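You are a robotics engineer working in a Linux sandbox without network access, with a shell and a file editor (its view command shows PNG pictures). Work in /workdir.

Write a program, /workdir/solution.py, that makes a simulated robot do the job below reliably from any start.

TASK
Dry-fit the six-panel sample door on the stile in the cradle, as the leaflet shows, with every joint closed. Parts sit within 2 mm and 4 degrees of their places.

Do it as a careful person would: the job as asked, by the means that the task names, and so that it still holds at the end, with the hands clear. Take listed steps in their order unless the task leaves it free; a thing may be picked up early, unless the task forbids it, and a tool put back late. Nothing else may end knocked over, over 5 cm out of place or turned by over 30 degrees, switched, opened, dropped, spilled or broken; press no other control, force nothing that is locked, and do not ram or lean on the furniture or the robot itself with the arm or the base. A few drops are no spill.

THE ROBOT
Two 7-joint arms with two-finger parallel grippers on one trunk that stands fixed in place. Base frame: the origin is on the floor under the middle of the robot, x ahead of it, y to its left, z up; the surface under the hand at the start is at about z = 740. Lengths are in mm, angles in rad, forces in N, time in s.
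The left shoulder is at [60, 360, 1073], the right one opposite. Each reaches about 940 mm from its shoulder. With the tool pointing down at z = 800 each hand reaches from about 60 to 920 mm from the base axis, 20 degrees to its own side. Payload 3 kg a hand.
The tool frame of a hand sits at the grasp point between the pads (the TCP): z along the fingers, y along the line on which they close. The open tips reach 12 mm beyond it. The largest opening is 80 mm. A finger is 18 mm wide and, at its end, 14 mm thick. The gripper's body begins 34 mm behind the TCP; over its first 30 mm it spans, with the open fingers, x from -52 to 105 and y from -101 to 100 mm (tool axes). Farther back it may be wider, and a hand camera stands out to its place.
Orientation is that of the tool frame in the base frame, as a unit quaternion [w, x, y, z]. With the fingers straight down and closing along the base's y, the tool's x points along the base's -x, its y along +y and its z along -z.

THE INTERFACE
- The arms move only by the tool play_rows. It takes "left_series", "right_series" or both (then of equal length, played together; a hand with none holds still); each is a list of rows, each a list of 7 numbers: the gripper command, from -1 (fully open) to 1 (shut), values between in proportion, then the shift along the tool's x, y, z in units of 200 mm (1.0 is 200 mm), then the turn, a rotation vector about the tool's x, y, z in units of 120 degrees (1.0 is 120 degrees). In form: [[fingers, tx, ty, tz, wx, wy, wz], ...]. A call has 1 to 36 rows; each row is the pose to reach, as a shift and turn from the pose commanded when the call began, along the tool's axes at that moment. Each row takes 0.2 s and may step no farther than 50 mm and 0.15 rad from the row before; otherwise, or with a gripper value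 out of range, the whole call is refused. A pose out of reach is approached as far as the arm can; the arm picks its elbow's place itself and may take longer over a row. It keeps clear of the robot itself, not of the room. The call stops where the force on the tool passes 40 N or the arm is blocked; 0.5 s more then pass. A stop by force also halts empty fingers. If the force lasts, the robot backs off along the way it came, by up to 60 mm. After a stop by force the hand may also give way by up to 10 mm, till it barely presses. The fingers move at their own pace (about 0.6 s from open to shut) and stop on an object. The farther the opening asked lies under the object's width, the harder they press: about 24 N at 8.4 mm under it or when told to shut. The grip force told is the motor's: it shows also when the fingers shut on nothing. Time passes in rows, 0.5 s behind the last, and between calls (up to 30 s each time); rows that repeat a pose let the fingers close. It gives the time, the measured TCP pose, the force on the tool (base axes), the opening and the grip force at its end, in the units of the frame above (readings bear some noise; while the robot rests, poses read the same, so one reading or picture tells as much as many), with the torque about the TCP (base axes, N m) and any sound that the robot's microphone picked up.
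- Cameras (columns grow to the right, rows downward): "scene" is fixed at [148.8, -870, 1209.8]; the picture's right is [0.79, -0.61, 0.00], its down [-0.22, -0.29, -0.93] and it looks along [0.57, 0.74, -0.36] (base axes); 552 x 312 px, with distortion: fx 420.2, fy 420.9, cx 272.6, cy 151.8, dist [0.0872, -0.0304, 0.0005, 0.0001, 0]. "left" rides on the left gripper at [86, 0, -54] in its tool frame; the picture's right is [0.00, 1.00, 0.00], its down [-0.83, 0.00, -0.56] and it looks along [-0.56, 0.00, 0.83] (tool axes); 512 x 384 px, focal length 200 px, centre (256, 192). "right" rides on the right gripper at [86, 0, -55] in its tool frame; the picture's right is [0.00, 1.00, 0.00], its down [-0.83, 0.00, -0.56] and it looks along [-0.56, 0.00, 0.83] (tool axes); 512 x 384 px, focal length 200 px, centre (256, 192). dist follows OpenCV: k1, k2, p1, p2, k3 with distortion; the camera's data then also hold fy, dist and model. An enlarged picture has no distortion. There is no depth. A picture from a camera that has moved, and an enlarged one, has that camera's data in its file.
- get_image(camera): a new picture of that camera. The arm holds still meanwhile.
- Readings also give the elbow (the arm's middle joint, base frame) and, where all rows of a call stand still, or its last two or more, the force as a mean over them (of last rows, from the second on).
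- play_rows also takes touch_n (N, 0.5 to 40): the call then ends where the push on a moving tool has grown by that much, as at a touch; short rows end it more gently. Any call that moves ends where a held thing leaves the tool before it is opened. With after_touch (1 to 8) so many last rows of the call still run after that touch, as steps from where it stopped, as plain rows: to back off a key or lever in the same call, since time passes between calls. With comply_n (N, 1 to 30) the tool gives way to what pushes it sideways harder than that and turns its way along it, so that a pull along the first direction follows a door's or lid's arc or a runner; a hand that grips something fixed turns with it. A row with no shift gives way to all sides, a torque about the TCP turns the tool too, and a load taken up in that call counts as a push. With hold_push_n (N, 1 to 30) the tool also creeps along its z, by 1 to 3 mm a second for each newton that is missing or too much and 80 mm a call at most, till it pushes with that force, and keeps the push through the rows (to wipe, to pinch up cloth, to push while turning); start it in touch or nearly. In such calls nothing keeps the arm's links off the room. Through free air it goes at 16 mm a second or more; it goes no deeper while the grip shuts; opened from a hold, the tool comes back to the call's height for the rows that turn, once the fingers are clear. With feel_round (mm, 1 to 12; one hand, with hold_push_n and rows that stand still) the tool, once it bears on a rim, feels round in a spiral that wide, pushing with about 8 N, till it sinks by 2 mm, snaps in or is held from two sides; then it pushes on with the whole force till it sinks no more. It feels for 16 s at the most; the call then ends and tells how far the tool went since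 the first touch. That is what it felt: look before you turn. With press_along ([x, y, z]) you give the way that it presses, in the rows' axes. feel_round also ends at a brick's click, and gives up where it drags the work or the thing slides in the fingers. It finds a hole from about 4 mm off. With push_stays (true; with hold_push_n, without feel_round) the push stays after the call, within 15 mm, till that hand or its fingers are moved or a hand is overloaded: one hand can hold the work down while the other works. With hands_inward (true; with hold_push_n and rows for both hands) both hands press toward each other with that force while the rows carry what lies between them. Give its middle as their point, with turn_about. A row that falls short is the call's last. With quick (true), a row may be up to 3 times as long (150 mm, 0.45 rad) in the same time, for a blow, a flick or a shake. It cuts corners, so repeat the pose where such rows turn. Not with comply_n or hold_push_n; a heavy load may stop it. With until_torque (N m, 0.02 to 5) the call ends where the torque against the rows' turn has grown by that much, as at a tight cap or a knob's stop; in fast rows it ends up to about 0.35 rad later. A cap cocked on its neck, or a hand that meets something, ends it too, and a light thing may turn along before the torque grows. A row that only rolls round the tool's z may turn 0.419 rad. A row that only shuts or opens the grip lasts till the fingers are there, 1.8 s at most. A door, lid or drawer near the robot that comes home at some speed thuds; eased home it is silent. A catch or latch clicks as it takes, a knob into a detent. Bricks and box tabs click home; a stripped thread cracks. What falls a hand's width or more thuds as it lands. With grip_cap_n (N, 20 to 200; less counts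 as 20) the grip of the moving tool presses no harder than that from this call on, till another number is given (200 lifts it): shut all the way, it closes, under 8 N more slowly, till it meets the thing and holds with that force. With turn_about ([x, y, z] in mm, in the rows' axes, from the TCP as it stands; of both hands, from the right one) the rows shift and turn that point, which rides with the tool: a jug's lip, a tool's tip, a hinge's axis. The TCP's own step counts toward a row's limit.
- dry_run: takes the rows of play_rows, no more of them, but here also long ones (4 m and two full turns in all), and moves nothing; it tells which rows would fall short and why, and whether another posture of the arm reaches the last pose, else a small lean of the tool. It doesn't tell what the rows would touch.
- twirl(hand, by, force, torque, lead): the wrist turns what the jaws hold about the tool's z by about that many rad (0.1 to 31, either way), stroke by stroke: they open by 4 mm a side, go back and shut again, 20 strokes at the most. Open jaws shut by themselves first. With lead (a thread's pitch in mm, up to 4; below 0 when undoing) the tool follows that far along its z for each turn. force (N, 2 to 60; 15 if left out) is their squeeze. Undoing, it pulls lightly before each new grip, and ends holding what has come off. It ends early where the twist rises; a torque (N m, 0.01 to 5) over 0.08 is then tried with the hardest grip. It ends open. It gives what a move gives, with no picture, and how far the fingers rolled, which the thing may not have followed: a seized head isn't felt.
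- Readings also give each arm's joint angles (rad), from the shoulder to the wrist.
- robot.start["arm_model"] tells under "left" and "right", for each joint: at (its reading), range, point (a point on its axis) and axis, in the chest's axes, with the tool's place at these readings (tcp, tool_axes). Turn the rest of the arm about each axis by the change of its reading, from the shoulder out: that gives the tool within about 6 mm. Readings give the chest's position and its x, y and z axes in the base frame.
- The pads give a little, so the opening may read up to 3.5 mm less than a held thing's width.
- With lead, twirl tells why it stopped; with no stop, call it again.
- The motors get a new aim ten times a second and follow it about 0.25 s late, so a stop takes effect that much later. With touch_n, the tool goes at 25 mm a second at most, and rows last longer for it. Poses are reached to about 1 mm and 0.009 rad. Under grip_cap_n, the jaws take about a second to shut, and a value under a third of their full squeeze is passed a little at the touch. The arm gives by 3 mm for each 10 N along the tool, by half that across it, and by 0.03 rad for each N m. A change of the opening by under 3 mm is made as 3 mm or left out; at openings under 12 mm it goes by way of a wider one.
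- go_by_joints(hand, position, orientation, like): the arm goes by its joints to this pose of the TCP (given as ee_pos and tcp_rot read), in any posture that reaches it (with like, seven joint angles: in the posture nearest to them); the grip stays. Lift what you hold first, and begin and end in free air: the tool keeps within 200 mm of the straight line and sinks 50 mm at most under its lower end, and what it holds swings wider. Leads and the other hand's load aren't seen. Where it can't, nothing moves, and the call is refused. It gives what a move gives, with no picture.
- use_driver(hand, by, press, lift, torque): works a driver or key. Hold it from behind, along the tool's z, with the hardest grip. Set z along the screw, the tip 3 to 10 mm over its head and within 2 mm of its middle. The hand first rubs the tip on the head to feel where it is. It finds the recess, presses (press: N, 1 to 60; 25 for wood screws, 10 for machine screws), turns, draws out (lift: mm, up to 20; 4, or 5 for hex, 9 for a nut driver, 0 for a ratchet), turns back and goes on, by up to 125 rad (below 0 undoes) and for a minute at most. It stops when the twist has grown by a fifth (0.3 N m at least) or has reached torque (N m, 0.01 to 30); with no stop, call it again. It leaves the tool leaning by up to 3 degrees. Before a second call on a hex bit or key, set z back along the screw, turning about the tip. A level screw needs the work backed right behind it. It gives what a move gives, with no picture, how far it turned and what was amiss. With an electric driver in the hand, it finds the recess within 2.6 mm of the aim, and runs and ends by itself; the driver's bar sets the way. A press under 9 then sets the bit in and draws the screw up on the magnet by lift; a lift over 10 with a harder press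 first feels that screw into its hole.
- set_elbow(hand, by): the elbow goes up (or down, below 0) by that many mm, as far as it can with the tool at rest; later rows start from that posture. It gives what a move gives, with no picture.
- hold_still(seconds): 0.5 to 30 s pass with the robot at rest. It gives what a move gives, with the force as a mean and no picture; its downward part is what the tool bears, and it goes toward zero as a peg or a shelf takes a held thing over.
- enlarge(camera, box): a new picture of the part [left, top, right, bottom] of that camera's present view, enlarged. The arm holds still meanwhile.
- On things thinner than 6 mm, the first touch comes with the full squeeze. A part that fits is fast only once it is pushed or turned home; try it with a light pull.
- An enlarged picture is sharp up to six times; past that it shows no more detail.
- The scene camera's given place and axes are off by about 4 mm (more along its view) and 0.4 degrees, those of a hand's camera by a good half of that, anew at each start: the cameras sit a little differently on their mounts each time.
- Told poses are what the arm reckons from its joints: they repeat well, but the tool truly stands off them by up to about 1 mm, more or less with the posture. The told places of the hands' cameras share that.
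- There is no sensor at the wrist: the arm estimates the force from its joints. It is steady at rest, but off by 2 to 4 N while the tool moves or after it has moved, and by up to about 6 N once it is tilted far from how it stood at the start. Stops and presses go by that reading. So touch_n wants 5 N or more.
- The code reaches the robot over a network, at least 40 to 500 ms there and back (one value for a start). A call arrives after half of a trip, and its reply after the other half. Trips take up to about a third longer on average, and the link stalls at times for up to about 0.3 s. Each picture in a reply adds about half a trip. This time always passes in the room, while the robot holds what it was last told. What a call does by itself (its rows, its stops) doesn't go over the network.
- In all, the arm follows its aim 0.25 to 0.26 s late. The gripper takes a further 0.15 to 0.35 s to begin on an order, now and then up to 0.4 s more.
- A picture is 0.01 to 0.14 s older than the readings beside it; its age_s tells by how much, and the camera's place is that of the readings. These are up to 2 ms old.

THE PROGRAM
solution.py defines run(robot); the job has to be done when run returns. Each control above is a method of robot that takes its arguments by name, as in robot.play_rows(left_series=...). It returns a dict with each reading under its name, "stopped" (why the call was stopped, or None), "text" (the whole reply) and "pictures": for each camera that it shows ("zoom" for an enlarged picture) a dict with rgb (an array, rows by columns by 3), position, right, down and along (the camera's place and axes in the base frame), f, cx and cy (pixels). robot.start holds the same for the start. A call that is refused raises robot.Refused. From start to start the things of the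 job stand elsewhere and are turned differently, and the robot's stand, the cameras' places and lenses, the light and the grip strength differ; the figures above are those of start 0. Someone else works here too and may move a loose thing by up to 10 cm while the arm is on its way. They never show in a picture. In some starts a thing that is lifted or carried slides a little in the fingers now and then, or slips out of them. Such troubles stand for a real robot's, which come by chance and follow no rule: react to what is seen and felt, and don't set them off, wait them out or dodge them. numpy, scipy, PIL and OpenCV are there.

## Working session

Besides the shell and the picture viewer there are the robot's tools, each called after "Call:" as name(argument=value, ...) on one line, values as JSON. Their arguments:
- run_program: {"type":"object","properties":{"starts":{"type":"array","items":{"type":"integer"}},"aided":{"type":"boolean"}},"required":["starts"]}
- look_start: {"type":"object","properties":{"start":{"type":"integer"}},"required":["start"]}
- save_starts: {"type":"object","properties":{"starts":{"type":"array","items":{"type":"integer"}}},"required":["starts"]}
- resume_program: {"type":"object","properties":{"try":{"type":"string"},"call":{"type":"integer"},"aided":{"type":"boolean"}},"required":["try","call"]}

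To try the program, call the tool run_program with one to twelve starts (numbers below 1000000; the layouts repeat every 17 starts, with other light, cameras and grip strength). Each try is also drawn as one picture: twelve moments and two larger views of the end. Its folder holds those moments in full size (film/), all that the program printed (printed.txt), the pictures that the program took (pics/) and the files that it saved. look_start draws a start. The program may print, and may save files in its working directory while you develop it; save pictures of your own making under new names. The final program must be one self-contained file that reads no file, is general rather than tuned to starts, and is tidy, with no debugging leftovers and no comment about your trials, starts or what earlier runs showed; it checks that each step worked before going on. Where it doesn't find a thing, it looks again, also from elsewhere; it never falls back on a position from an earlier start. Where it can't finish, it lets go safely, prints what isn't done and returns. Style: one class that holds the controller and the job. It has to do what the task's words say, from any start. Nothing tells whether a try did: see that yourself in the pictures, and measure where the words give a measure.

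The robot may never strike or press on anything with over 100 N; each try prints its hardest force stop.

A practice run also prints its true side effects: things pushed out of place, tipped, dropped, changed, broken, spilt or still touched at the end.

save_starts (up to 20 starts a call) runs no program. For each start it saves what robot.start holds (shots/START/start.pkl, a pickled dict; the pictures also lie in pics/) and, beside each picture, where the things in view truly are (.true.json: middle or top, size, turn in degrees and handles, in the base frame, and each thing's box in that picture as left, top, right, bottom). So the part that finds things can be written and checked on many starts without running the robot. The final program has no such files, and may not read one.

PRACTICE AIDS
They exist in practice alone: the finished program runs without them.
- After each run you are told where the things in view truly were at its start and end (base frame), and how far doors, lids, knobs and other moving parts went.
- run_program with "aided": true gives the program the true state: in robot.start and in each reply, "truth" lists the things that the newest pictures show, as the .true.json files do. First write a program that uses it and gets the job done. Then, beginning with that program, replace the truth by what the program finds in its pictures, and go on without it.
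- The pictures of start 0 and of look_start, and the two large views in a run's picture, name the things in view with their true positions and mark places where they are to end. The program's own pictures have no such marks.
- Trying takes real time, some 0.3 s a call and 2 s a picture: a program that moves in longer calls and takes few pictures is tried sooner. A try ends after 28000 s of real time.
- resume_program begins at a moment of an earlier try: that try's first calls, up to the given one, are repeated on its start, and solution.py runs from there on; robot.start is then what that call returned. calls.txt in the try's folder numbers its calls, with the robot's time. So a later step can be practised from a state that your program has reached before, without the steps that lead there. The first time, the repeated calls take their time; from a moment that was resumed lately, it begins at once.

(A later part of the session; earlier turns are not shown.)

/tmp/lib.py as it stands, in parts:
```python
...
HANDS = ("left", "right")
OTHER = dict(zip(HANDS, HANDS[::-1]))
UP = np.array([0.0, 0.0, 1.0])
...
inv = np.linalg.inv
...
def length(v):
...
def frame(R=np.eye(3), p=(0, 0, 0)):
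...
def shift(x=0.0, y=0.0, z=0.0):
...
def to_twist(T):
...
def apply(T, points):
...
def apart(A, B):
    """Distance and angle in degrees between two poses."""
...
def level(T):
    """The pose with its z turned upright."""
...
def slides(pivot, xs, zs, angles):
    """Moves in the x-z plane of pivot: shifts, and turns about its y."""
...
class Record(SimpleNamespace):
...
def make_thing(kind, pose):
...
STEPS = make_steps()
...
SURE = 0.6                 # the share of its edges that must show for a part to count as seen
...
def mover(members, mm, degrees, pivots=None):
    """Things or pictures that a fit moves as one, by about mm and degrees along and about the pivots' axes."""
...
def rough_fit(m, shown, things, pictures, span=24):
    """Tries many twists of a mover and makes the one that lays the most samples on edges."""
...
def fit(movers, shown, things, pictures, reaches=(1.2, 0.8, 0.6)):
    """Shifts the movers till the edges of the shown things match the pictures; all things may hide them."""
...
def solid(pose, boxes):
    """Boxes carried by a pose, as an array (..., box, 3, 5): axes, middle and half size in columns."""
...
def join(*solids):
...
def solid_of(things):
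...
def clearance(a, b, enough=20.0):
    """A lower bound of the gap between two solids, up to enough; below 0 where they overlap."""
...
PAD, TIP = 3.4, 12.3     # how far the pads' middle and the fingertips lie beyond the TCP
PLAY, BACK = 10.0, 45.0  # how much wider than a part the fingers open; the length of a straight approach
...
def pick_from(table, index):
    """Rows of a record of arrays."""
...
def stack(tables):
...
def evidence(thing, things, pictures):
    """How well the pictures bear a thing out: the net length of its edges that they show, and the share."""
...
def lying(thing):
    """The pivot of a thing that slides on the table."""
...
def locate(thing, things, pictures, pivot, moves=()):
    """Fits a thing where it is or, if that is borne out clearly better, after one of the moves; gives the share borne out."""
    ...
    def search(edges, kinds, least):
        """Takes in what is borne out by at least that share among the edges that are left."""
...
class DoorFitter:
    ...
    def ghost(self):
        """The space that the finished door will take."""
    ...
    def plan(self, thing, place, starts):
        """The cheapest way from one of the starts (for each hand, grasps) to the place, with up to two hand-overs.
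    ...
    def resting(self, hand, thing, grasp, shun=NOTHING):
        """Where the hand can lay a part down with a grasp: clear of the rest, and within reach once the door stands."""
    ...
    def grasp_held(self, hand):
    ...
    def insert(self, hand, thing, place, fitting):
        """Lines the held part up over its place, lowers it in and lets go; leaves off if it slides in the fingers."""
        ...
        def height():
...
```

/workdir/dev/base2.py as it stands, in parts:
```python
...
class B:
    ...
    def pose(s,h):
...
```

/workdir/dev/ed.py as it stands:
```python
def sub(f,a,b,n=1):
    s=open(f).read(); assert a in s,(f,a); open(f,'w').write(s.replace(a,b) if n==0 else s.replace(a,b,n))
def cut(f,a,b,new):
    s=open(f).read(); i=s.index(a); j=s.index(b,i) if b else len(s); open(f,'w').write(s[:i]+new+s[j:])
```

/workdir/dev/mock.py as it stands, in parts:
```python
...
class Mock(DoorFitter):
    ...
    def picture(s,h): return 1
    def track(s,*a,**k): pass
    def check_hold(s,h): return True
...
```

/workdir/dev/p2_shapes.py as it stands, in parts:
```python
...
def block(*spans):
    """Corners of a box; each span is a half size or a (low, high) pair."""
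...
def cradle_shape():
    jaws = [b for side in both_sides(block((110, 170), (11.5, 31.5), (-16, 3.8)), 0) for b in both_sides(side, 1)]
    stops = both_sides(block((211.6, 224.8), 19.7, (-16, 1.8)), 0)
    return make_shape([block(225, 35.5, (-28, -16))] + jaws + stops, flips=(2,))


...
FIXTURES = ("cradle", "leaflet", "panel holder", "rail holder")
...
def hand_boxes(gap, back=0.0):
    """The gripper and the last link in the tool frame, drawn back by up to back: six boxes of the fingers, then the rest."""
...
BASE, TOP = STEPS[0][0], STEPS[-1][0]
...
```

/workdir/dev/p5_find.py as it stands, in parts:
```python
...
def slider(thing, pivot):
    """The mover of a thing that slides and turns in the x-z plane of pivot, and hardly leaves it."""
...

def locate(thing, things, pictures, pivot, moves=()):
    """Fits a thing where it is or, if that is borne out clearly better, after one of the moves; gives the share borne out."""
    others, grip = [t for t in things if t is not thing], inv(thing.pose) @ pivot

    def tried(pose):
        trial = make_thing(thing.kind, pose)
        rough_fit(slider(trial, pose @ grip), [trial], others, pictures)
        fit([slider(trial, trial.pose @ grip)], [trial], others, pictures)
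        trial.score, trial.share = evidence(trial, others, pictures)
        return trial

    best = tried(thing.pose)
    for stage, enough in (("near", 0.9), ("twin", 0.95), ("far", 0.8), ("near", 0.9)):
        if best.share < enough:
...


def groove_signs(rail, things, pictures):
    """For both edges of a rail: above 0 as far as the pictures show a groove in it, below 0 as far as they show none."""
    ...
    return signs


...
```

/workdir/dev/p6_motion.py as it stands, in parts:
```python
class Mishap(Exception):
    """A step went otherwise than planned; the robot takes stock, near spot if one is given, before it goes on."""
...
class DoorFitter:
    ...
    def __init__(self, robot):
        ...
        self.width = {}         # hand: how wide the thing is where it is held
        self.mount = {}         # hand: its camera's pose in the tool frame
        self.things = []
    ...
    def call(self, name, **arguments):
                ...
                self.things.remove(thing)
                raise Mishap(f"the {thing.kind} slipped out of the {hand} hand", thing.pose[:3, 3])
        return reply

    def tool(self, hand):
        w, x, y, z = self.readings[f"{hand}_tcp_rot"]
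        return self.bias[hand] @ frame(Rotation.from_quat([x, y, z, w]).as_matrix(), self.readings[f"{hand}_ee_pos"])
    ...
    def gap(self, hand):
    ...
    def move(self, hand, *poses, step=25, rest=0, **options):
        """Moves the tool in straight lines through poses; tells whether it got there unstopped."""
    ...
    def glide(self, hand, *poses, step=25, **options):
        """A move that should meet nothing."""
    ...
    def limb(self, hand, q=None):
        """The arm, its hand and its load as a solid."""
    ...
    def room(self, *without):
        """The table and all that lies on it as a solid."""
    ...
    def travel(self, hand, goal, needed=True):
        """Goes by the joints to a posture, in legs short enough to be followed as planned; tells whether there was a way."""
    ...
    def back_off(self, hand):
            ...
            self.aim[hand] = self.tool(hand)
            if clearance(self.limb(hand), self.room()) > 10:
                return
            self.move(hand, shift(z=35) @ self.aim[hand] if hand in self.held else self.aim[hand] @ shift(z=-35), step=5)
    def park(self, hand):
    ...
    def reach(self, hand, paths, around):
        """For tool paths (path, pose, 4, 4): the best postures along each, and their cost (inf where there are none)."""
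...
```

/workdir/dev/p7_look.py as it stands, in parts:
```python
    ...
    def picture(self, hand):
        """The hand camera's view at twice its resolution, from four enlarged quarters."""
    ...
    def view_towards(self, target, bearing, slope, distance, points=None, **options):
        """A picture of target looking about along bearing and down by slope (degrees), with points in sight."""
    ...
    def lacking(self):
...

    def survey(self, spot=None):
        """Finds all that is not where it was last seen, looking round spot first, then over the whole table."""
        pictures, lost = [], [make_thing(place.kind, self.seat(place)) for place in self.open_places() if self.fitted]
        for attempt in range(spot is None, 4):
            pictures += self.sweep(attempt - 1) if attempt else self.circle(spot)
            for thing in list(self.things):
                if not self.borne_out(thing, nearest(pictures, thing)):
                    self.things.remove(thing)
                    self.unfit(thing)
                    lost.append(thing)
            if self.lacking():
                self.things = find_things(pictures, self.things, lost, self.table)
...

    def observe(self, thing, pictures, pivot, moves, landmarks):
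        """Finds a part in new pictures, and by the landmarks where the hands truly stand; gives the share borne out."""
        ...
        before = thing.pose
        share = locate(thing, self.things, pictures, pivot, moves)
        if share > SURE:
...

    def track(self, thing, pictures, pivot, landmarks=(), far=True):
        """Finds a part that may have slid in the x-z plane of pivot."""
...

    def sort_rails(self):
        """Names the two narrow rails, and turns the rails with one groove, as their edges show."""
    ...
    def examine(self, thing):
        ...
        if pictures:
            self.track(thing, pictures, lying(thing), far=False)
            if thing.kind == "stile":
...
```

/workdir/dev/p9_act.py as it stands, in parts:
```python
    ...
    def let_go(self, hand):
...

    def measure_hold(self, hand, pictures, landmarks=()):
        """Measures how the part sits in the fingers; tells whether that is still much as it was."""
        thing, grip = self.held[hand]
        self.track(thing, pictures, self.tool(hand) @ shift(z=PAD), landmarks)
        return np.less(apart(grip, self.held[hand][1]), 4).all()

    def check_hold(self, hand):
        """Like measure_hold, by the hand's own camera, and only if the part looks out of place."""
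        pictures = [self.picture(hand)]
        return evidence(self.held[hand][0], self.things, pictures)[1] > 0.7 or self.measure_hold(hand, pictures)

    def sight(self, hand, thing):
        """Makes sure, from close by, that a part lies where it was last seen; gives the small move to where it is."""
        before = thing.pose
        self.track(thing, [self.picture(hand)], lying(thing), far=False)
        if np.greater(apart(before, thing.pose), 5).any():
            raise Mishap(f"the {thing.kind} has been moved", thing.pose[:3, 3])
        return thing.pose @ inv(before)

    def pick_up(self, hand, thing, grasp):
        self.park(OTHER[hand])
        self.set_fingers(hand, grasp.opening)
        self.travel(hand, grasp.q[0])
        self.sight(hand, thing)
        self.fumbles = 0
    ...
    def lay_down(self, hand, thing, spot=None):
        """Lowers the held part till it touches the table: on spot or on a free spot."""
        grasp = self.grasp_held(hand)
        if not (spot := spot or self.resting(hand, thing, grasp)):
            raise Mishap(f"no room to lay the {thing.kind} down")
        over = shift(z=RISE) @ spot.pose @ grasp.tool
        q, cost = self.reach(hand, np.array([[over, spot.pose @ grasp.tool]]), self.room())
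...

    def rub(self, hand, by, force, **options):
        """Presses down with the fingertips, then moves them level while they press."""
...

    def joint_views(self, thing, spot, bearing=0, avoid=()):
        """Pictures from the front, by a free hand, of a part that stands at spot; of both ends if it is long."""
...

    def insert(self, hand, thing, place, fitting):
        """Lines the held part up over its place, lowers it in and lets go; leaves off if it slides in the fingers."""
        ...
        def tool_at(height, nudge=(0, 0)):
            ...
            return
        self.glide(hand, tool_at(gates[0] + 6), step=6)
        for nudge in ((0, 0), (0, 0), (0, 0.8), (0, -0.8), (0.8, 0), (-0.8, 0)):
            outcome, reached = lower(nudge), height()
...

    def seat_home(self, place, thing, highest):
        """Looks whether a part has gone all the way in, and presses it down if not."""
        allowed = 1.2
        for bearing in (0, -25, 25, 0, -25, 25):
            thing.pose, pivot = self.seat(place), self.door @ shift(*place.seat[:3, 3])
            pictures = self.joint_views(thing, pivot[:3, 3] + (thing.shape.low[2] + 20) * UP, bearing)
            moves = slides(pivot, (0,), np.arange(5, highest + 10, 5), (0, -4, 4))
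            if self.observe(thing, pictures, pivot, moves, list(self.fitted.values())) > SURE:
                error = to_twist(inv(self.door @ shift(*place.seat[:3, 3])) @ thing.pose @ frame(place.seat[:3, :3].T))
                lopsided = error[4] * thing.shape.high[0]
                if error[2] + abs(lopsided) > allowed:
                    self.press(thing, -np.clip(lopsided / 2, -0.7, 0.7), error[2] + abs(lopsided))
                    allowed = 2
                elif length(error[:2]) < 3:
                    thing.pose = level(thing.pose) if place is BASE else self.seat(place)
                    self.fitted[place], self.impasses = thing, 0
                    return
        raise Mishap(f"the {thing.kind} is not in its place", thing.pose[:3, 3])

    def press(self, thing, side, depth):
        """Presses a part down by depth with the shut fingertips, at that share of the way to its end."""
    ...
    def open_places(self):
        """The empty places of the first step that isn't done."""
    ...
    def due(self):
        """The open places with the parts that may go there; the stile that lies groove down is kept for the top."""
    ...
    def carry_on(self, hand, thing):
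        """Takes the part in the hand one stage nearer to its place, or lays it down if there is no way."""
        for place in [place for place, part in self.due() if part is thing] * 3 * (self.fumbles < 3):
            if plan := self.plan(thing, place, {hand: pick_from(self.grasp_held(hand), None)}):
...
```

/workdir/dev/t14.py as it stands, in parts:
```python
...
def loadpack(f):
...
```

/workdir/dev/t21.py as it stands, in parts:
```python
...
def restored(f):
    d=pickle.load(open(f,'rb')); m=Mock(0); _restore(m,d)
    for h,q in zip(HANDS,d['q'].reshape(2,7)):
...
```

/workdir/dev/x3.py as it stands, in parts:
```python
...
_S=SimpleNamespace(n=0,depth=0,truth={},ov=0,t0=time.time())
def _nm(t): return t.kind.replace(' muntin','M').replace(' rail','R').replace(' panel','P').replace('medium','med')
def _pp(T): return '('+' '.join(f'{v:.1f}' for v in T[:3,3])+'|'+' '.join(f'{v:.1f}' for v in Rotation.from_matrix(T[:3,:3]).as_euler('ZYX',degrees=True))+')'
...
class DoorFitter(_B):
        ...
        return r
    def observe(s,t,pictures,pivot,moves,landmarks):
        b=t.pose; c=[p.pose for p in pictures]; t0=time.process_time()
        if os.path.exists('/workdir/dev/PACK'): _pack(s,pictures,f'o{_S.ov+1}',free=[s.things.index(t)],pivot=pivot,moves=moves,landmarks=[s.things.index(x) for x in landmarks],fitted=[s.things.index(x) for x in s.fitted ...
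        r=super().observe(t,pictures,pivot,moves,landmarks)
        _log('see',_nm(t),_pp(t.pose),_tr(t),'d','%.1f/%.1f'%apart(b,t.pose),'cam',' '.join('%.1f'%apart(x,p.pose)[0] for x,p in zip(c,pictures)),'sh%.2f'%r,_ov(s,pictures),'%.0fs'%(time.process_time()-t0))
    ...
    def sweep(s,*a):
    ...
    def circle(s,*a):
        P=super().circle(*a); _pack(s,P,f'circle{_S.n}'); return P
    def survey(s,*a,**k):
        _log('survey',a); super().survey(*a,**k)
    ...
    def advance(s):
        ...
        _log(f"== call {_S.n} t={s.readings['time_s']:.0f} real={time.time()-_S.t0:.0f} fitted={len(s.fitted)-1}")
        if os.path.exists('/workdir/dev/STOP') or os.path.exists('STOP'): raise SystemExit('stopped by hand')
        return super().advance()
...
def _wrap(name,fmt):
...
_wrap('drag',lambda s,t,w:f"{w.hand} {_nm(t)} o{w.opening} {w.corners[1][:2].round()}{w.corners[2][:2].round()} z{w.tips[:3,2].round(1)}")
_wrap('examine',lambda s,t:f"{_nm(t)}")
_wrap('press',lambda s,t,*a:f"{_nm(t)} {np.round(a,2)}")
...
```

```bash
cd /workdir; for f in runs/01[789]*/log.txt runs/020*/log.txt; do awk -v f=$(basename $(dirname $f)) '/^(INSERT|HAND_OVER|PICK_UP|LAY_DOWN|DRAG|EXAMINE)/{act=$1" "$2" "$3" "$4} /SEAT_HOME/{act="seat"} /CLOSE_ON/{act=act" closed"} /LET_GO/{act=act" letgo"} /see /{match($0,/ d [0-9.]+\/[0-9.]+/); split(substr($0,RSTART+3,RLENGTH-3),a,"/"); if((a[1]>3.5||a[2]>3.5)&&act!~/^(seat|EXAMINE|DRAG)/) {match($0,/sh[0-9.]+ ov[0-9,]+/); print f,act,a[1],a[2],substr($0,RSTART,RLENGTH),($0~/ERR/?"ERR":"")}}' $f; done; echo; grep -h -B3 -A9 "injected drop friezeR" runs/023_start62/log.txt | cut -c1-200; grep -h -A4 "injected drop lockR (844" runs/023_start67/log.txt | cut -c1-200;  grep -h -A7 "injected drop topR" runs/023_start61/log.txt | cut -c1-200
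```

```text
018_start56 INSERT left stile ax1 4.1 2.9 sh0.94 ov18,19 
018_start56 INSERT right longP ax1 4.0 3.3 sh0.95 ov94,95 
018_start56 HAND_OVER right medP ax1 4.9 2.7 sh0.92 ov102,103 
018_start59 INSERT right shortP ax1 3.9 0.6 sh0.63 ov88,89 ERR
019_start64 PICK_UP right medP ax1 4.9 0.4 sh0.91 ov119 
019_start66 INSERT left friezeR ax0 4.6 0.7 sh0.96 ov48 ERR
019_start66 PICK_UP right medP ax1 4.1 0.6 sh0.87 ov66 
019_start66 HAND_OVER right medP ax1 2.3 5.5 sh0.86 ov67,68 
019_start66 PICK_UP left medM ax1 3.8 0.4 sh0.89 ov78 
019_start66 INSERT left medP ax1 3.1 4.2 sh0.87 ov125,126 
020_start52 INSERT left friezeR ax0 3.7 2.5 sh0.96 ov24 
020_start52 INSERT left bottomR ax1 7.7 0.4 sh0.90 ov35 
020_start52 HAND_OVER right shortP ax2 5.3 4.1 sh0.89 ov62,63 
020_start52 INSERT left shortP ax2 4.4 0.8 sh0.98 ov67 
020_start52 PICK_UP right medM ax1 closed 4.6 1.5 sh0.97 ov89 
020_start52 INSERT left longP ax1 6.1 4.4 sh0.95 ov100,101 
020_start53 PICK_UP left friezeR ax0 closed 3.6 1.2 sh0.91 ov30 
020_start54 INSERT left bottomR ax1 6.8 3.0 sh0.79 ov31 
020_start55 LAY_DOWN left bottomR  letgo 3.6 0.8 sh0.88 ov36 
020_start55 INSERT left longP ax1 3.6 2.6 sh0.92 ov42,43 
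020_start58 PICK_UP right medP ax1 4.4 0.9 sh0.86 ov95 

  #329 play_rows left {'touch_n': 10} F [0.5, 0.0, 2.6] [809.4 370.8 758.1] 
== call 341 t=429 real=382 fitted=1
INSERT left friezeR ax0 at[-0. -4. 17.] z[ 1.   0.  -0.3] c1.0 rel0
 SOUND injected drop friezeR (821.2 -57.5 901.0|90.2 -0.1 180.0)
 see friezeR (820.9 -57.0 900.5|89.8 0.0 179.9) [true [820.0, -58.0, 847.0] y91.0 t1 ERR] d 0.6/0.1 cam 0.7 sh0.34 ov15 1s
 see friezeR (805.1 -56.6 909.4|89.9 0.7 140.4) [true [820.0, -58.0, 847.0] y91.0 t1 ERR] d 18.2/39.5 cam 0.8 sh0.80 ov16 3s
== call 354 t=448 real=403 fitted=1
INSERT left friezeR ax0 at[-0. -8. 28.] z[ 0.6  0.  -0.8] c0.7 rel0
 see friezeR (824.2 -58.2 906.8|89.9 0.3 178.1) [true [820.0, -58.0, 847.0] y89.0 t1 ERR] d 2.2/1.0 cam 0.8 sh0.76 ov17 0s
 #364 play_rows left {} F [0.3, -1.3, 1.7] [812.7 -58.7 867. ] STOP stopped in row 5 (left hand): the force on the tool passed its limit at 40 N (the readings are from after the 
MISHAP the left hand met something
== call 364 t=465 real=420 fitted=1
INSERT left friezeR ax0 at[-0. -9. 26.] z[ 0.6  0.  -0.8] c0.7 rel0
 SOUND injected drop lockR (844.7 334.1 897.1|107.9 -0.5 176.7)
 see lockR (819.2 240.6 902.3|89.8 -0.0 179.9) [true [802.0, 241.0, 860.0] y90.0 t13 ERR] d 0.2/0.0 cam 0.2 sh0.35 ov40 1s
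 see lockR (826.5 240.9 891.6|89.8 -0.0 139.7) [true [802.0, 241.0, 860.0] y90.0 t13 ERR] d 13.0/40.2 cam 0.0 sh0.63 ov41 2s
== call 895 t=1197 real=974 fitted=3
INSERT left lockR ax0 at[ -0.   9. -29.] z[ 0.8 -0.  -0.6] c1.1 rel0
 SOUND injected drop topR (818.5 -35.1 869.8|-90.2 0.0 0.0)
 see topR (819.2 -34.9 869.6|-90.3 -0.0 -0.0) [true [821.0, -34.0, 847.0] y-90.0 t179 ERR] d 0.2/0.0 cam 0.0 0.1 sh0.54 ov16,17 1s
 see topR (820.6 -34.8 846.8|-90.4 0.5 -0.2) [true [821.0, -34.0, 847.0] y-90.0 t179] d 22.9/0.5 cam 0.2 0.2 sh0.84 ov18,19 6s
== call 354 t=384 real=398 fitted=1
INSERT left topR ax0 at[-0. -6. 40.] z[ 1. -0.  0.] c1.0 rel0
 see topR (818.6 -34.5 867.5|-89.5 -0.2 0.4) [true [819.0, -34.0, 870.0] y-90.0 t180] d 2.2/0.6 cam 1.4 0.5 sh0.95 ov20,21 0s
 see topR (819.1 -35.2 869.7|-89.9 0.1 -0.1) [true [819.0, -35.0, 872.0] y-90.0 t180] d 0.4/0.0 cam 1.5 0.4 sh0.95 ov22,23 0s
 #402 play_rows left {'touch_n': 9} F [0.6, 2.3, 6.8] [810.9 -34.5 887.2] 
```

```bash
cd /workdir/dev; cat > t24.py <<'E'
from t14 import *
import re
run=sys.argv[1]; L=open(f'runs/{run}/log.txt').read().split('\n')
for i,l in enumerate(L):
    if 'SEAT_HOME' not in l: continue
    n=int(re.search(r'ov(\d+)',next(x for x in L[i:] if ' see ' in x)).group(1))
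    d,P,th=loadpack(f'runs/{run}/st/o{n}.pkl'); t=th[d['free'][0]]
    if len(d['fitted'])<2: continue
    door=th[d['fitted'][1]].pose; fitted=[th[k] for k in d['fitted']]
    rough_fit(mover(P,.8,.15,[p.tool for p in P]),fitted,th,P); fit([mover(P,.8,.15,[p.tool for p in P])],fitted,th,P)
    out=[]
    for k,step in enumerate(STEPS):
      for pl in step:
        seat=door@pl.seat
        if any(length(x.pose[:3,3]-seat[:3,3])<5 for x in fitted) or abs(seat[1,3]-t.pose[1,3])>(90 if pl.kind!='stile' else 300): continue
        me=length(t.pose[:3,3]-seat[:3,3])<5
        cur=next(j for j,s in enumerate(STEPS) for p in s if length((door@p.seat)[:3,3]-t.pose[:3,3])<5)
        if k>cur+1 or (k==cur+1 and k>2 and pl.kind!='stile' and abs(seat[1,3]-t.pose[1,3])>5): continue
        x=make_thing(pl.kind,seat); piv=door@shift(*pl.seat[:3,3]); oth=[y for y in th if not(me and y is t)]
        sh=locate(x,oth,P,piv,slides(piv,(0,),np.arange(5,pl.entry,5),(0,-4,4)))
        out.append(f"{'PRESENT' if me else 'absent'} {pl.kind} {sh:.2f}/{evidence(x,oth,P)[0]:.0f}/h{x.pose[2,3]-seat[2,3]:.0f}")
    print(' | '.join(out),flush=True)
E
export OMP_NUM_THREADS=1; (timeout 280 python3 t24.py 020_start54 >/tmp/a.txt 2>&1 & timeout 280 python3 t24.py 020_start58 > /tmp/b.txt 2>&1; wait); cat /tmp/a.txt /tmp/b.txt
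```

```text
PRESENT lock rail 0.92/50/h1 | absent medium panel 0.00/0/h151 | absent long panel 0.50/1/h7
PRESENT frieze rail 0.93/54/h1 | absent top rail 0.18/-53/h-0 | absent long panel 0.55/10/h5 | absent short panel 0.46/-4/h5
PRESENT top rail 0.89/49/h-1 | absent short panel 0.56/6/h5
PRESENT bottom rail 0.93/41/h-1 | absent medium panel 0.00/0/h126
PRESENT medium panel 0.80/46/h0 | absent medium muntin 0.87/36/h-9
PRESENT long panel 0.89/83/h1 | absent long muntin 0.65/20/h-7
PRESENT short panel 0.73/23/h1 | absent short muntin 0.78/22/h-4
PRESENT medium muntin 0.98/78/h0 | absent medium panel 0.33/-21/h-4
PRESENT short muntin 0.96/48/h1 | absent short panel 0.41/-6/h-3
PRESENT long muntin 0.98/102/h0 | absent long panel 0.39/-24/h-4
PRESENT long panel 0.93/95/h1 | absent stile 0.30/-57/h-1
PRESENT medium panel 0.96/76/h0 | absent stile 0.40/-23/h4
PRESENT short panel 0.86/40/h0 | absent stile 0.41/-20/h4
PRESENT stile 0.91/310/h0
PRESENT frieze rail 0.93/54/h-1 | absent top rail 0.29/-37/h3 | absent long panel 0.43/-13/h3 | absent short panel 0.48/-3/h5
PRESENT bottom rail 0.97/42/h-1 | absent medium panel 0.00/0/h117
PRESENT top rail 0.92/53/h-0 | absent short panel 0.57/8/h5
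PRESENT lock rail 0.94/63/h-0 | absent medium panel 0.58/13/h4 | absent long panel 0.61/22/h4
PRESENT medium panel 0.80/47/h0 | absent medium muntin 0.78/41/h-5
PRESENT long panel 0.84/73/h0 | absent long muntin 0.80/61/h-5
PRESENT short panel 0.82/32/h0 | absent short muntin 0.86/33/h-8
PRESENT medium muntin 0.98/77/h0 | absent medium panel 0.45/-8/h-4
PRESENT long muntin 0.98/103/h0 | absent long panel 0.50/-1/h-4
PRESENT short muntin 0.93/46/h-0 | absent short panel 0.34/-17/h-4
PRESENT short panel 0.88/41/h1 | absent stile 0.36/-30/h1
PRESENT long panel 0.94/97/h1 | absent stile 0.38/-34/h4
PRESENT medium panel 0.92/70/h0 | absent stile 0.38/-27/h4
PRESENT stile 0.92/320/h-0
```

```bash
cd /workdir/dev; python3 - <<'E'
import sys; sys.path.insert(0,'/workdir/dev')
from ed import *
cut('p5_find.py','def locate(','def groove_signs(','''def locate(thing, things, pictures, pivot, moves=(), floor=None):
    """Fits a thing where it is or, if that is borne out clearly better, after one of the moves; gives the share borne out.

    With a floor, all the moves are tried, and the thing's middle can't lie under that height.
    """
    others, grip = [t for t in things if t is not thing], inv(thing.pose) @ pivot

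    def tried(pose):
        trial = make_thing(thing.kind, pose)
        rough_fit(slider(trial, pose @ grip), [trial], others, pictures)
        fit([slider(trial, trial.pose @ grip)], [trial], others, pictures)
        if floor and trial.pose[2, 3] < floor:
            trial.pose = pose
        trial.score, trial.share = evidence(trial, others, pictures)
        return trial

    start, best = thing.pose, tried(thing.pose)
    for stage, enough in (("near", 0.9), ("twin", 0.95), ("far", 0.95 if floor else 0.8), ("near", 0.9)):
        if best.share < enough:
            poses = {"near": [move @ best.pose for move in slides(best.pose @ grip, (-3, 0, 3), (-3, 0, 3), (0,))],
                     "twin": [best.pose @ twin for twin in thing.shape.twins],
                     "far": [move @ (start if floor else best.pose) for move in moves]}[stage]
            poses = [pose for pose in poses if not floor or pose[2, 3] > floor]
            rival = max(map(tried, poses), key=lambda t: t.score, default=best)
            if rival.score > best.score + (3 if stage == "near" else 8 + 0.15 * abs(best.score)):
                best = rival
    thing.pose = best.pose
    return best.share


''')
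sub('t24.py',"(0,-4,4)))","(0,-4,4)),seat[2,3]-2.5)")
E
export OMP_NUM_THREADS=1; (timeout 280 python3 t24.py 020_start54 >/tmp/a.txt 2>&1 & timeout 280 python3 t24.py 020_start58 > /tmp/b.txt 2>&1; wait); cat /tmp/a.txt /tmp/b.txt | grep muntin
```

```text
PRESENT medium panel 0.80/46/h0 | absent medium muntin 0.62/9/h6
PRESENT long panel 0.89/83/h1 | absent long muntin 0.47/-3/h6
PRESENT short panel 0.73/23/h1 | absent short muntin 0.71/13/h-2
PRESENT medium muntin 0.98/78/h0 | absent medium panel 0.15/-53/h-0
PRESENT short muntin 0.96/48/h1 | absent short panel 0.22/-25/h-1
PRESENT long muntin 0.98/102/h0 | absent long panel 0.22/-51/h0
PRESENT medium panel 0.80/47/h0 | absent medium muntin 0.58/6/h21
PRESENT long panel 0.86/76/h0 | absent long muntin 0.50/-0/h0
PRESENT short panel 0.82/32/h0 | absent short muntin 0.68/9/h6
PRESENT medium muntin 0.98/77/h0 | absent medium panel 0.41/-13/h-1
PRESENT long muntin 0.98/103/h0 | absent long panel 0.16/-61/h0
PRESENT short muntin 0.93/46/h-0 | absent short panel 0.17/-30/h0
```

```bash
cd /workdir; cat runs/01[789]*/log.txt runs/02[03]*/log.txt | grep -A1 "SEAT_HOME" | grep " see " | sed -E 's/ *see ([A-Za-z]+) .* sh([0-9.]+) .*/\1 \2/' | sort -k1,1 -k2,2n | awk '{a[$1]=a[$1]" "$2; n[$1]++} END{for(k in a) print k,n[k],substr(a[k],1,45)}'; echo; cat runs/01[789]*/log.txt runs/020*/log.txt | awk '/^(INSERT|HAND_OVER)/{act=$1} /^(PICK_UP|LAY|DRAG|EXAM)|SEAT_HOME/{act=$1} / see /{match($0,/sh[0-9.]+/); s=substr($0,RSTART+2,RLENGTH-2); k=act" "($2~/P$/?"P":$2~/M$/?"M":$2~/R$/?"R":"S"); print k,s}' | sort -k1,2 -k3,3n | awk '{k=$1" "$2; a[k]=a[k]" "$3; n[k]++} END{for(k in a) print k,n[k],substr(a[k],1,50)}' | sort
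```

```text
stile 15  0.93 0.93 0.93 0.94 0.94 0.95 0.97 0.97 0.97
longM 32  0.92 0.93 0.93 0.93 0.93 0.95 0.95 0.95 0.96
friezeR 15  0.91 0.92 0.93 0.93 0.94 0.94 0.95 0.95 0.95
medM 11  0.97 0.98 0.98 0.98 0.98 0.98 0.98 0.98 0.98
longP 23  0.89 0.91 0.92 0.93 0.93 0.93 0.94 0.94 0.94
shortM 18  0.93 0.93 0.93 0.94 0.94 0.95 0.95 0.96 0.96
medP 23  0.85 0.87 0.89 0.90 0.90 0.91 0.92 0.92 0.93
lockR 14  0.80 0.89 0.92 0.92 0.94 0.94 0.95 0.95 0.95
bottomR 14  0.90 0.91 0.93 0.93 0.94 0.94 0.95 0.95 0.96
shortP 22  0.82 0.82 0.83 0.84 0.84 0.85 0.85 0.86 0.87
topR 14  0.91 0.91 0.93 0.93 0.94 0.94 0.94 0.95 0.95

DRAG M 11  0.95 0.95 0.96 0.96 0.97 0.98 0.98 0.98 0.98 0.99
DRAG R 12  0.91 0.94 0.94 0.95 0.95 0.96 0.96 0.97 0.97 0.98
DRAG S 2  0.98 0.99
EXAMINE R 46  0.66 0.69 0.85 0.85 0.87 0.88 0.91 0.91 0.91 0.91
EXAMINE S 28  0.91 0.91 0.94 0.94 0.94 0.95 0.96 0.98 0.98 0.98
HAND_OVER M 6  0.93 0.94 0.95 0.97 0.97 0.99
HAND_OVER P 39  0.74 0.75 0.77 0.82 0.83 0.83 0.85 0.85 0.86 0.86
HAND_OVER R 9  0.87 0.88 0.88 0.89 0.92 0.94 0.94 0.96 0.98
HAND_OVER S 4  0.93 0.99 0.99 1.00
INSERT M 101  0.68 0.75 0.76 0.80 0.81 0.83 0.88 0.88 0.89 0.89
INSERT P 199  0.51 0.52 0.55 0.55 0.56 0.56 0.56 0.56 0.56 0.56
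INSERT R 81  0.73 0.73 0.75 0.75 0.79 0.87 0.87 0.88 0.90 0.90
INSERT S 30  0.77 0.89 0.91 0.92 0.92 0.92 0.92 0.92 0.93 0.93
LAY_ASIDE S 2  1.00 1.00
LAY_DOWN M 2  0.97 0.98
LAY_DOWN P 1  0.94
LAY_DOWN R 8  0.88 0.92 0.94 0.95 0.97 0.97 1.00 1.00
LAY_DOWN S 9  0.98 0.99 0.99 1.00 1.00 1.00 1.00 1.00 1.00
PICK_UP M 41  0.89 0.91 0.91 0.93 0.93 0.94 0.94 0.94 0.94 0.95
PICK_UP P 71  0.78 0.81 0.82 0.82 0.82 0.83 0.83 0.83 0.83 0.83
PICK_UP R 68  0.74 0.82 0.84 0.86 0.90 0.91 0.91 0.91 0.91 0.92
PICK_UP S 26  0.73 0.88 0.91 0.97 0.98 0.98 0.98 0.98 0.98 0.99
SEAT_HOME M 30  0.93 0.93 0.93 0.94 0.96 0.96 0.97 0.97 0.97 0.97
SEAT_HOME P 59  0.82 0.82 0.84 0.84 0.85 0.85 0.86 0.87 0.87 0.87
SEAT_HOME R 43  0.80 0.89 0.90 0.91 0.91 0.92 0.93 0.93 0.93 0.93
SEAT_HOME S 19  0.92 0.93 0.93 0.93 0.94 0.94 0.94 0.95 0.95 0.96
```

```bash
cd /workdir/dev; python3 - <<'E'
import sys; sys.path.insert(0,'/workdir/dev')
from ed import *
# call
sub('p6_motion.py','''                raise Mishap(f"the {thing.kind} slipped out of the {hand} hand", thing.pose[:3, 3])
''','''                raise Mishap(f"the {thing.kind} slipped out of the {hand} hand", thing.pose[:3, 3])
            if abs(self.gap(hand) - self.width[hand]) > 5.5 and thing not in self.doubted:
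                self.doubted.add(thing)
                raise Mishap(f"the {hand} hand has lost its proper hold of the {thing.kind}")
''')
sub('p6_motion.py','''        self.mount = {} ''','''        self.doubted = set()    # parts of which it isn't known how they sit in the fingers
        self.mount = {} ''')
sub('p6_motion.py','''            if clearance(self.limb(hand), self.room()) > 10:
''','''            if clearance(self.limb(hand), self.room()) > 10 or self.held.get(hand, [None])[0] in self.doubted:
''')
# survey
cut('p7_look.py','    def survey(','            for thing in list(self.things):','''    def survey(self, spot=None):
        """Finds all that is not where it was last seen: in the door, round spot, then all over the table."""
        pictures, lost, missed = [], [], self.lacking()
        for attempt in range(spot is None, 4):
            for place in self.open_places() if self.fitted else ():
                if place.kind in missed and place.kind in self.lacking():
                    self.things.append(thing := make_thing(place.kind, self.seat(place)))
                    if self.look_into(place, thing, place.entry, 20 * (attempt - 1)) < 0.79 - 0.02 * attempt:
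                        self.things.remove(thing)
            pictures += self.sweep(attempt - 1) if attempt else self.circle(spot)
''')
sub('p7_look.py','def observe(self, thing, pictures, pivot, moves, landmarks):','def observe(self, thing, pictures, pivot, moves, landmarks, floor=None):')
sub('p7_look.py','share = locate(thing, self.things, pictures, pivot, moves)','share = locate(thing, self.things, pictures, pivot, moves, floor)')
cut('p7_look.py','    def track(','    def sort_rails(','''    def track(self, thing, pictures, pivot, landmarks=(), wide=False):
        """Finds a part that may have slid in the x-z plane of pivot; gives the share borne out."""
        landmarks = landmarks or [t for t in self.things if t.kind in FIXTURES and t.kind != "leaflet"]
        moves = slides(pivot, (0, -7, 7), (0, -7, 7), (0, -8, 8))
        if wide:
            moves = slides(pivot, *[range(-18, 19, 9)] * 2, (0, -9, 9, -18, 18, -28, 28, -40, 40))
            moves += [frame(p=far * way) for far in range(-60, 61, 6) for way in (UP, thing.pose[:3, thing.shape.high.argmax()])]
        return self.observe(thing, pictures, pivot, moves, landmarks)

    def find_again(self, thing, pictures):
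        """Finds a part that should lie about where it was last seen."""
        if self.track(thing, pictures, lying(thing)) < SURE:
            raise Mishap(f"the {thing.kind} is not where it should be", thing.pose[:3, 3])

    def joint_views(self, thing, spot, bearing=0, avoid=()):
        """Pictures from the front, by a free hand, of a part that stands at spot; of both ends if it is long."""
        targets = [spot + offset * self.door[:3, 0] for offset in ((-130, 130) if thing.kind == "stile" else (0,))]
        return [picture for target in targets for picture in self.view_towards(
            target, bearing, 20, 190, target + block(3, min(thing.shape.high[0], 60), 15), avoid=avoid)]

    def look_into(self, place, thing, highest, bearing):
        """Looks for a part in its place, or up to highest over it; gives the share borne out."""
        thing.pose, pivot = self.seat(place), self.door @ shift(*place.seat[:3, 3])
        pictures = self.joint_views(thing, pivot[:3, 3] + (thing.shape.low[2] + 20) * UP, bearing)
        moves = slides(pivot, (0,), np.arange(5, highest + 10, 5), (0, -4, 4))
        return self.observe(thing, pictures, pivot, moves, list(self.fitted.values()), pivot[2, 3] - 3.5)

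''')
sub('p7_look.py','self.track(thing, pictures, lying(thing), far=False)','self.find_again(thing, pictures)')
sub('p9_act.py','self.track(thing, [self.picture(hand)], lying(thing), far=False)','self.find_again(thing, [self.picture(hand)])',0)
cut('p9_act.py','    def joint_views(','    def insert(','')
cut('p9_act.py','    def measure_hold(','    def check_hold(','''    def measure_hold(self, hand, pictures, landmarks=()):
        """Measures how the part sits in the fingers; tells whether that is still much as it was."""
        thing, grip = self.held[hand]

        def measure(wide):
            self.held[hand], thing.pose = (thing, grip), self.tool(hand) @ grip
            share = self.track(thing, pictures, self.tool(hand) @ shift(z=PAD), landmarks, wide)
            return share, max(apart(grip, self.held[hand][1]))

        share, slid = measure(wide=False)
        if share < 0.75:
            share, slid = measure(wide=True)
        if share > SURE and slid < 4:
            return True
        if share < 0.8 or slid > 12:
            pictures = [picture for bearing in (-40, 40) for picture in self.view_towards(
                thing.pose[:3, 3], bearing, 30, 230, apply(thing.pose, thing.shape.at[::9]))] + [self.picture(hand)]
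            share, slid = measure(wide=True)
            if share < (SURE if slid < 12 else 0.75):
                self.doubted.add(thing)
                raise Mishap(f"the {thing.kind} is not where it should be in the {hand} hand")
        return False

''')
sub('p9_act.py','''            raise Mishap(f"no room to lay the {thing.kind} down")
''','''            return self.abandon(hand, thing)
''')
sub('p9_act.py','''        grasp = self.grasp_held(hand)
        if not (spot := spot or self.resting(hand, thing, grasp)):''','''        grasp = self.grasp_held(hand)
        if thing in self.doubted or not (spot := spot or self.resting(hand, thing, grasp)):''')
sub('p9_act.py','''    def rub(self''','''    def abandon(self, hand, thing):
        """Sets the held part down by feel, as it hangs: where it already rests, or else on a clear spot near by."""
        start, pose = self.tool(hand), thing.pose
        self.doubted.add(thing)
        self.aim[hand] = start
        if self.move(hand, shift(z=-8) @ start, step=2, touch_n=8):
            self.park(OTHER[hand])
            load = [(pose, thing.shape.boxes), (start, hand_boxes(self.gap(hand), BACK))]
            down = shift(z=self.table - 15 - min(apply(T, block(*box.T))[:, 2].min() for T, boxes in load for box in boxes))
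            moves = frame(p=list(itertools.product(range(-270, 91, 30), range(-180, 181, 30), [15])))
            others = join(solid_of(t for t in self.things if t is not thing), self.ghost())
            gaps = clearance(join(*[solid(down @ moves @ T, boxes) for T, boxes in load]), others, 60)
            spots, (low, high) = (moves @ pose)[:, :2, 3], self.floor_space
            costs = np.minimum(self.reach(hand, np.stack([moves @ start, down @ moves @ start], 1), others)[1], 15)
            costs += length(moves[:, :2, 3]) / 100 - gaps / 6 + length(spots - spots.clip(low + 50, high - 50)) / 3
            self.move(hand, shift(z=15) @ start, moves[costs.argmin()] @ start, step=5, touch_n=8)
            self.move(hand, shift(z=-20) @ down @ self.aim[hand], step=4, touch_n=8)
        self.things.remove(thing)
        self.stirred.append(thing.pose[:3, 3])
        self.let_go(hand)

    def rub(self''')
sub('p9_act.py','''        self.glide(hand, tool_at(gates[0] + 6), step=6)
''','''        if not self.move(hand, tool_at(gates[0]), step=4, touch_n=9):
            self.move(hand, shift(z=15) @ self.aim[hand], step=5)
            if not self.measure_hold(hand, self.joint_views(thing, thing.pose[:3, 3], avoid=swept) + [self.picture(hand)]):
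                return
''')
cut('p9_act.py','    def seat_home(','    def press(','''    def seat_home(self, place, thing, highest):
        """Looks whether a part has gone all the way in, and presses it down if not."""
        proud = []
        for bearing in (0, -25, 25, 0, -25, 25):
            if self.look_into(place, thing, highest, bearing) > 0.75:
                error = to_twist(inv(self.door @ shift(*place.seat[:3, 3])) @ thing.pose @ frame(place.seat[:3, :3].T))
                lopsided = error[4] * thing.shape.high[0]
                proud.append(error[2] + abs(lopsided))
                if proud[-1] < (1.2 if len(proud) == 1 else 2) and length(error[:2]) < 3:
                    thing.pose = level(thing.pose) if place is BASE else self.seat(place)
                    self.fitted[place], self.impasses = thing, 0
                    return
                if len(proud) > 3 and proud[-1] > proud[-4] - 2:
                    break
                self.press(thing, -np.clip(lopsided / 2, -0.7, 0.7), max(proud[-1], 0))
        raise Mishap(f"the {thing.kind} is not in its place", thing.pose[:3, 3])

''')
sub('p9_act.py','''if part is thing] * 3 * (self.fumbles < 3):''','''if part is thing] * 3 * (self.fumbles < 3 and thing not in self.doubted):''')
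# cradle
sub('p2_shapes.py','block((110, 170), (11.5, 31.5), (-16, 3.8))','block((110, 169.8), (11.5, 31.7), (-16, 3.6))')
sub('p2_shapes.py','block((211.6, 224.8), 19.7, (-16, 1.8))','block((211.4, 224.6), 19.7, (-16, 1.6))')
sub('p2_shapes.py','block(225, 35.5, (-28, -16))','block(224.8, 35.5, (-28, -16))')
# dev
sub('x3.py','def observe(s,t,pictures,pivot,moves,landmarks):','def observe(s,t,pictures,pivot,moves,landmarks,*more):')
sub('x3.py','super().observe(t,pictures,pivot,moves,landmarks)','super().observe(t,pictures,pivot,moves,landmarks,*more)')
sub('x3.py',"if os.path.exists('/workdir/dev/STOP') or","if time.time()-_S.t0>globals().get('CAP',4500) or os.path.exists('/workdir/dev/STOP') or")
sub('x3.py',"_wrap('examine'","_wrap('abandon',lambda s,h,t:f'SOUND abandon {h} {_nm(t)} {_pp(t.pose)}')\n_wrap('examine'")
sub('mock.py',"def track(s,*a,**k): pass","def track(s,*a,**k): return 1")
E
grep -n "self.track\|\.track(" p*.py; cat > t25.py <<'E'
from t21 import *
# abandon in the mock from the gate
m=restored(sys.argv[1]); m.doubted=set(); m.width={h:22. for h in HANDS}
for h in m.held: m.readings[f'{h}_finger_gap']=22
(h,(t,g)),=m.held.items()
pl=next(p for p,x in m.due() if x is t); plan=m.plan(t,pl,{h:pick_from(m.grasp_held(h),None)})
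if plan.fitting: m.travel(h,plan.fitting.q[2])
print(t.kind,t.pose[:3,3].round()); t0=time.time(); m.abandon(h,t); print(t.pose[:3,3].round(),m.tool(h)[:3,3].round(),m.log,time.time()-t0)
E
sed -i 's/m=Mock(0); _restore(m,d)/m=Mock(0); m.width={h:22. for h in HANDS}; _restore(m,d)/' t21.py
for n in 322 597 1095 2000; do python3 t25.py $(cd ..; ls runs/023_start61/st/at_${n}_*); done; STOPAT=6 bash runmock.sh 1 4
```

```text
p7_look.py:172:        if self.track(thing, pictures, lying(thing)) < SURE:
p9_act.py:34:            share = self.track(thing, pictures, self.tool(hand) @ shift(z=PAD), landmarks, wide)
top rail [819. -35. 900.]
[759.  -5. 801.] [707.  -5. 818.] [] 0.035202980041503906
bottom rail [820. 320. 900.]
[610. 320. 801.] [567. 320. 870.] [] 0.033577680587768555
medium panel [819. 252. 993.]
[669. 312. 748.] [669. 325. 808.] [] 0.03606772422790527
medium muntin [819. 253. 976.]
[669. 313. 731.] [669. 313. 784.] [] 0.03861832618713379
L1 13s legs133 left=['long panel', 'short panel'] | stile l1c8 lean18 aside[702 110 ] | stile l1c1 in1 | topR l0c1 in0 | friezeR l0c1 in0 | lockR l0c1 in0 | bottomR l1c1 pass pass in0 | medP r1c1 pass in1 h72
L4 24s legs124 left=['medium panel', 'short panel'] | lockR l0c2 aside[569 138 ] | topR l0c1 in0 | stile l1c5 lean18 aside[698 170 ] | lockR l0c1 in0 | friezeR l0c2 pass in0  | bottomR l0c1 pass pass in1 | longP l1c1 in1 h72
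```

```bash
cd /workdir; ls; ls dev; wc -l dev/p*.py; ls runs | tail -20
```

```text
data
dev
lst.py
pics
runs
shots
solution.py
start0
PACK
__pycache__
base.py
base2.py
build.py
data.py
ed.py
kin.py
lg.sh
meas.py
mock.py
mont.py
p1_geom.py
p2_shapes.py
p3_vision.py
p4_arm.py
p4b_grasps.py
p5_find.py
p6_motion.py
p7_look.py
p8_plan.py
p9_act.py
runmock.sh
t1.py
t10.py
t11.py
t12.py
t13.py
t14.py
t15.py
t16.py
t17.py
t18.py
t19.py
t2.py
t20.py
t21.py
t22.py
t23.py
t24.py
t25.py
t3.py
t4.py
t5.py
t6.py
t7.py
t8.py
t9.py
t_cal.py
top.py
util.py
x1.py
x2.py
x3.py
xa.py
xb.py
xd.py
    96 dev/p1_geom.py
   180 dev/p2_shapes.py
   178 dev/p3_vision.py
   107 dev/p4_arm.py
    84 dev/p4b_grasps.py
   347 dev/p5_find.py
   216 dev/p6_motion.py
   215 dev/p7_look.py
   180 dev/p8_plan.py
   445 dev/p9_act.py
  2048 total
017_start8
018_start56
018_start59
019_start51
019_start57
019_start63
019_start64
019_start66
020_start52
020_start53
020_start54
020_start55
020_start58
021_start55
022_start55
023_start60
023_start61
023_start62
023_start65
023_start67
```

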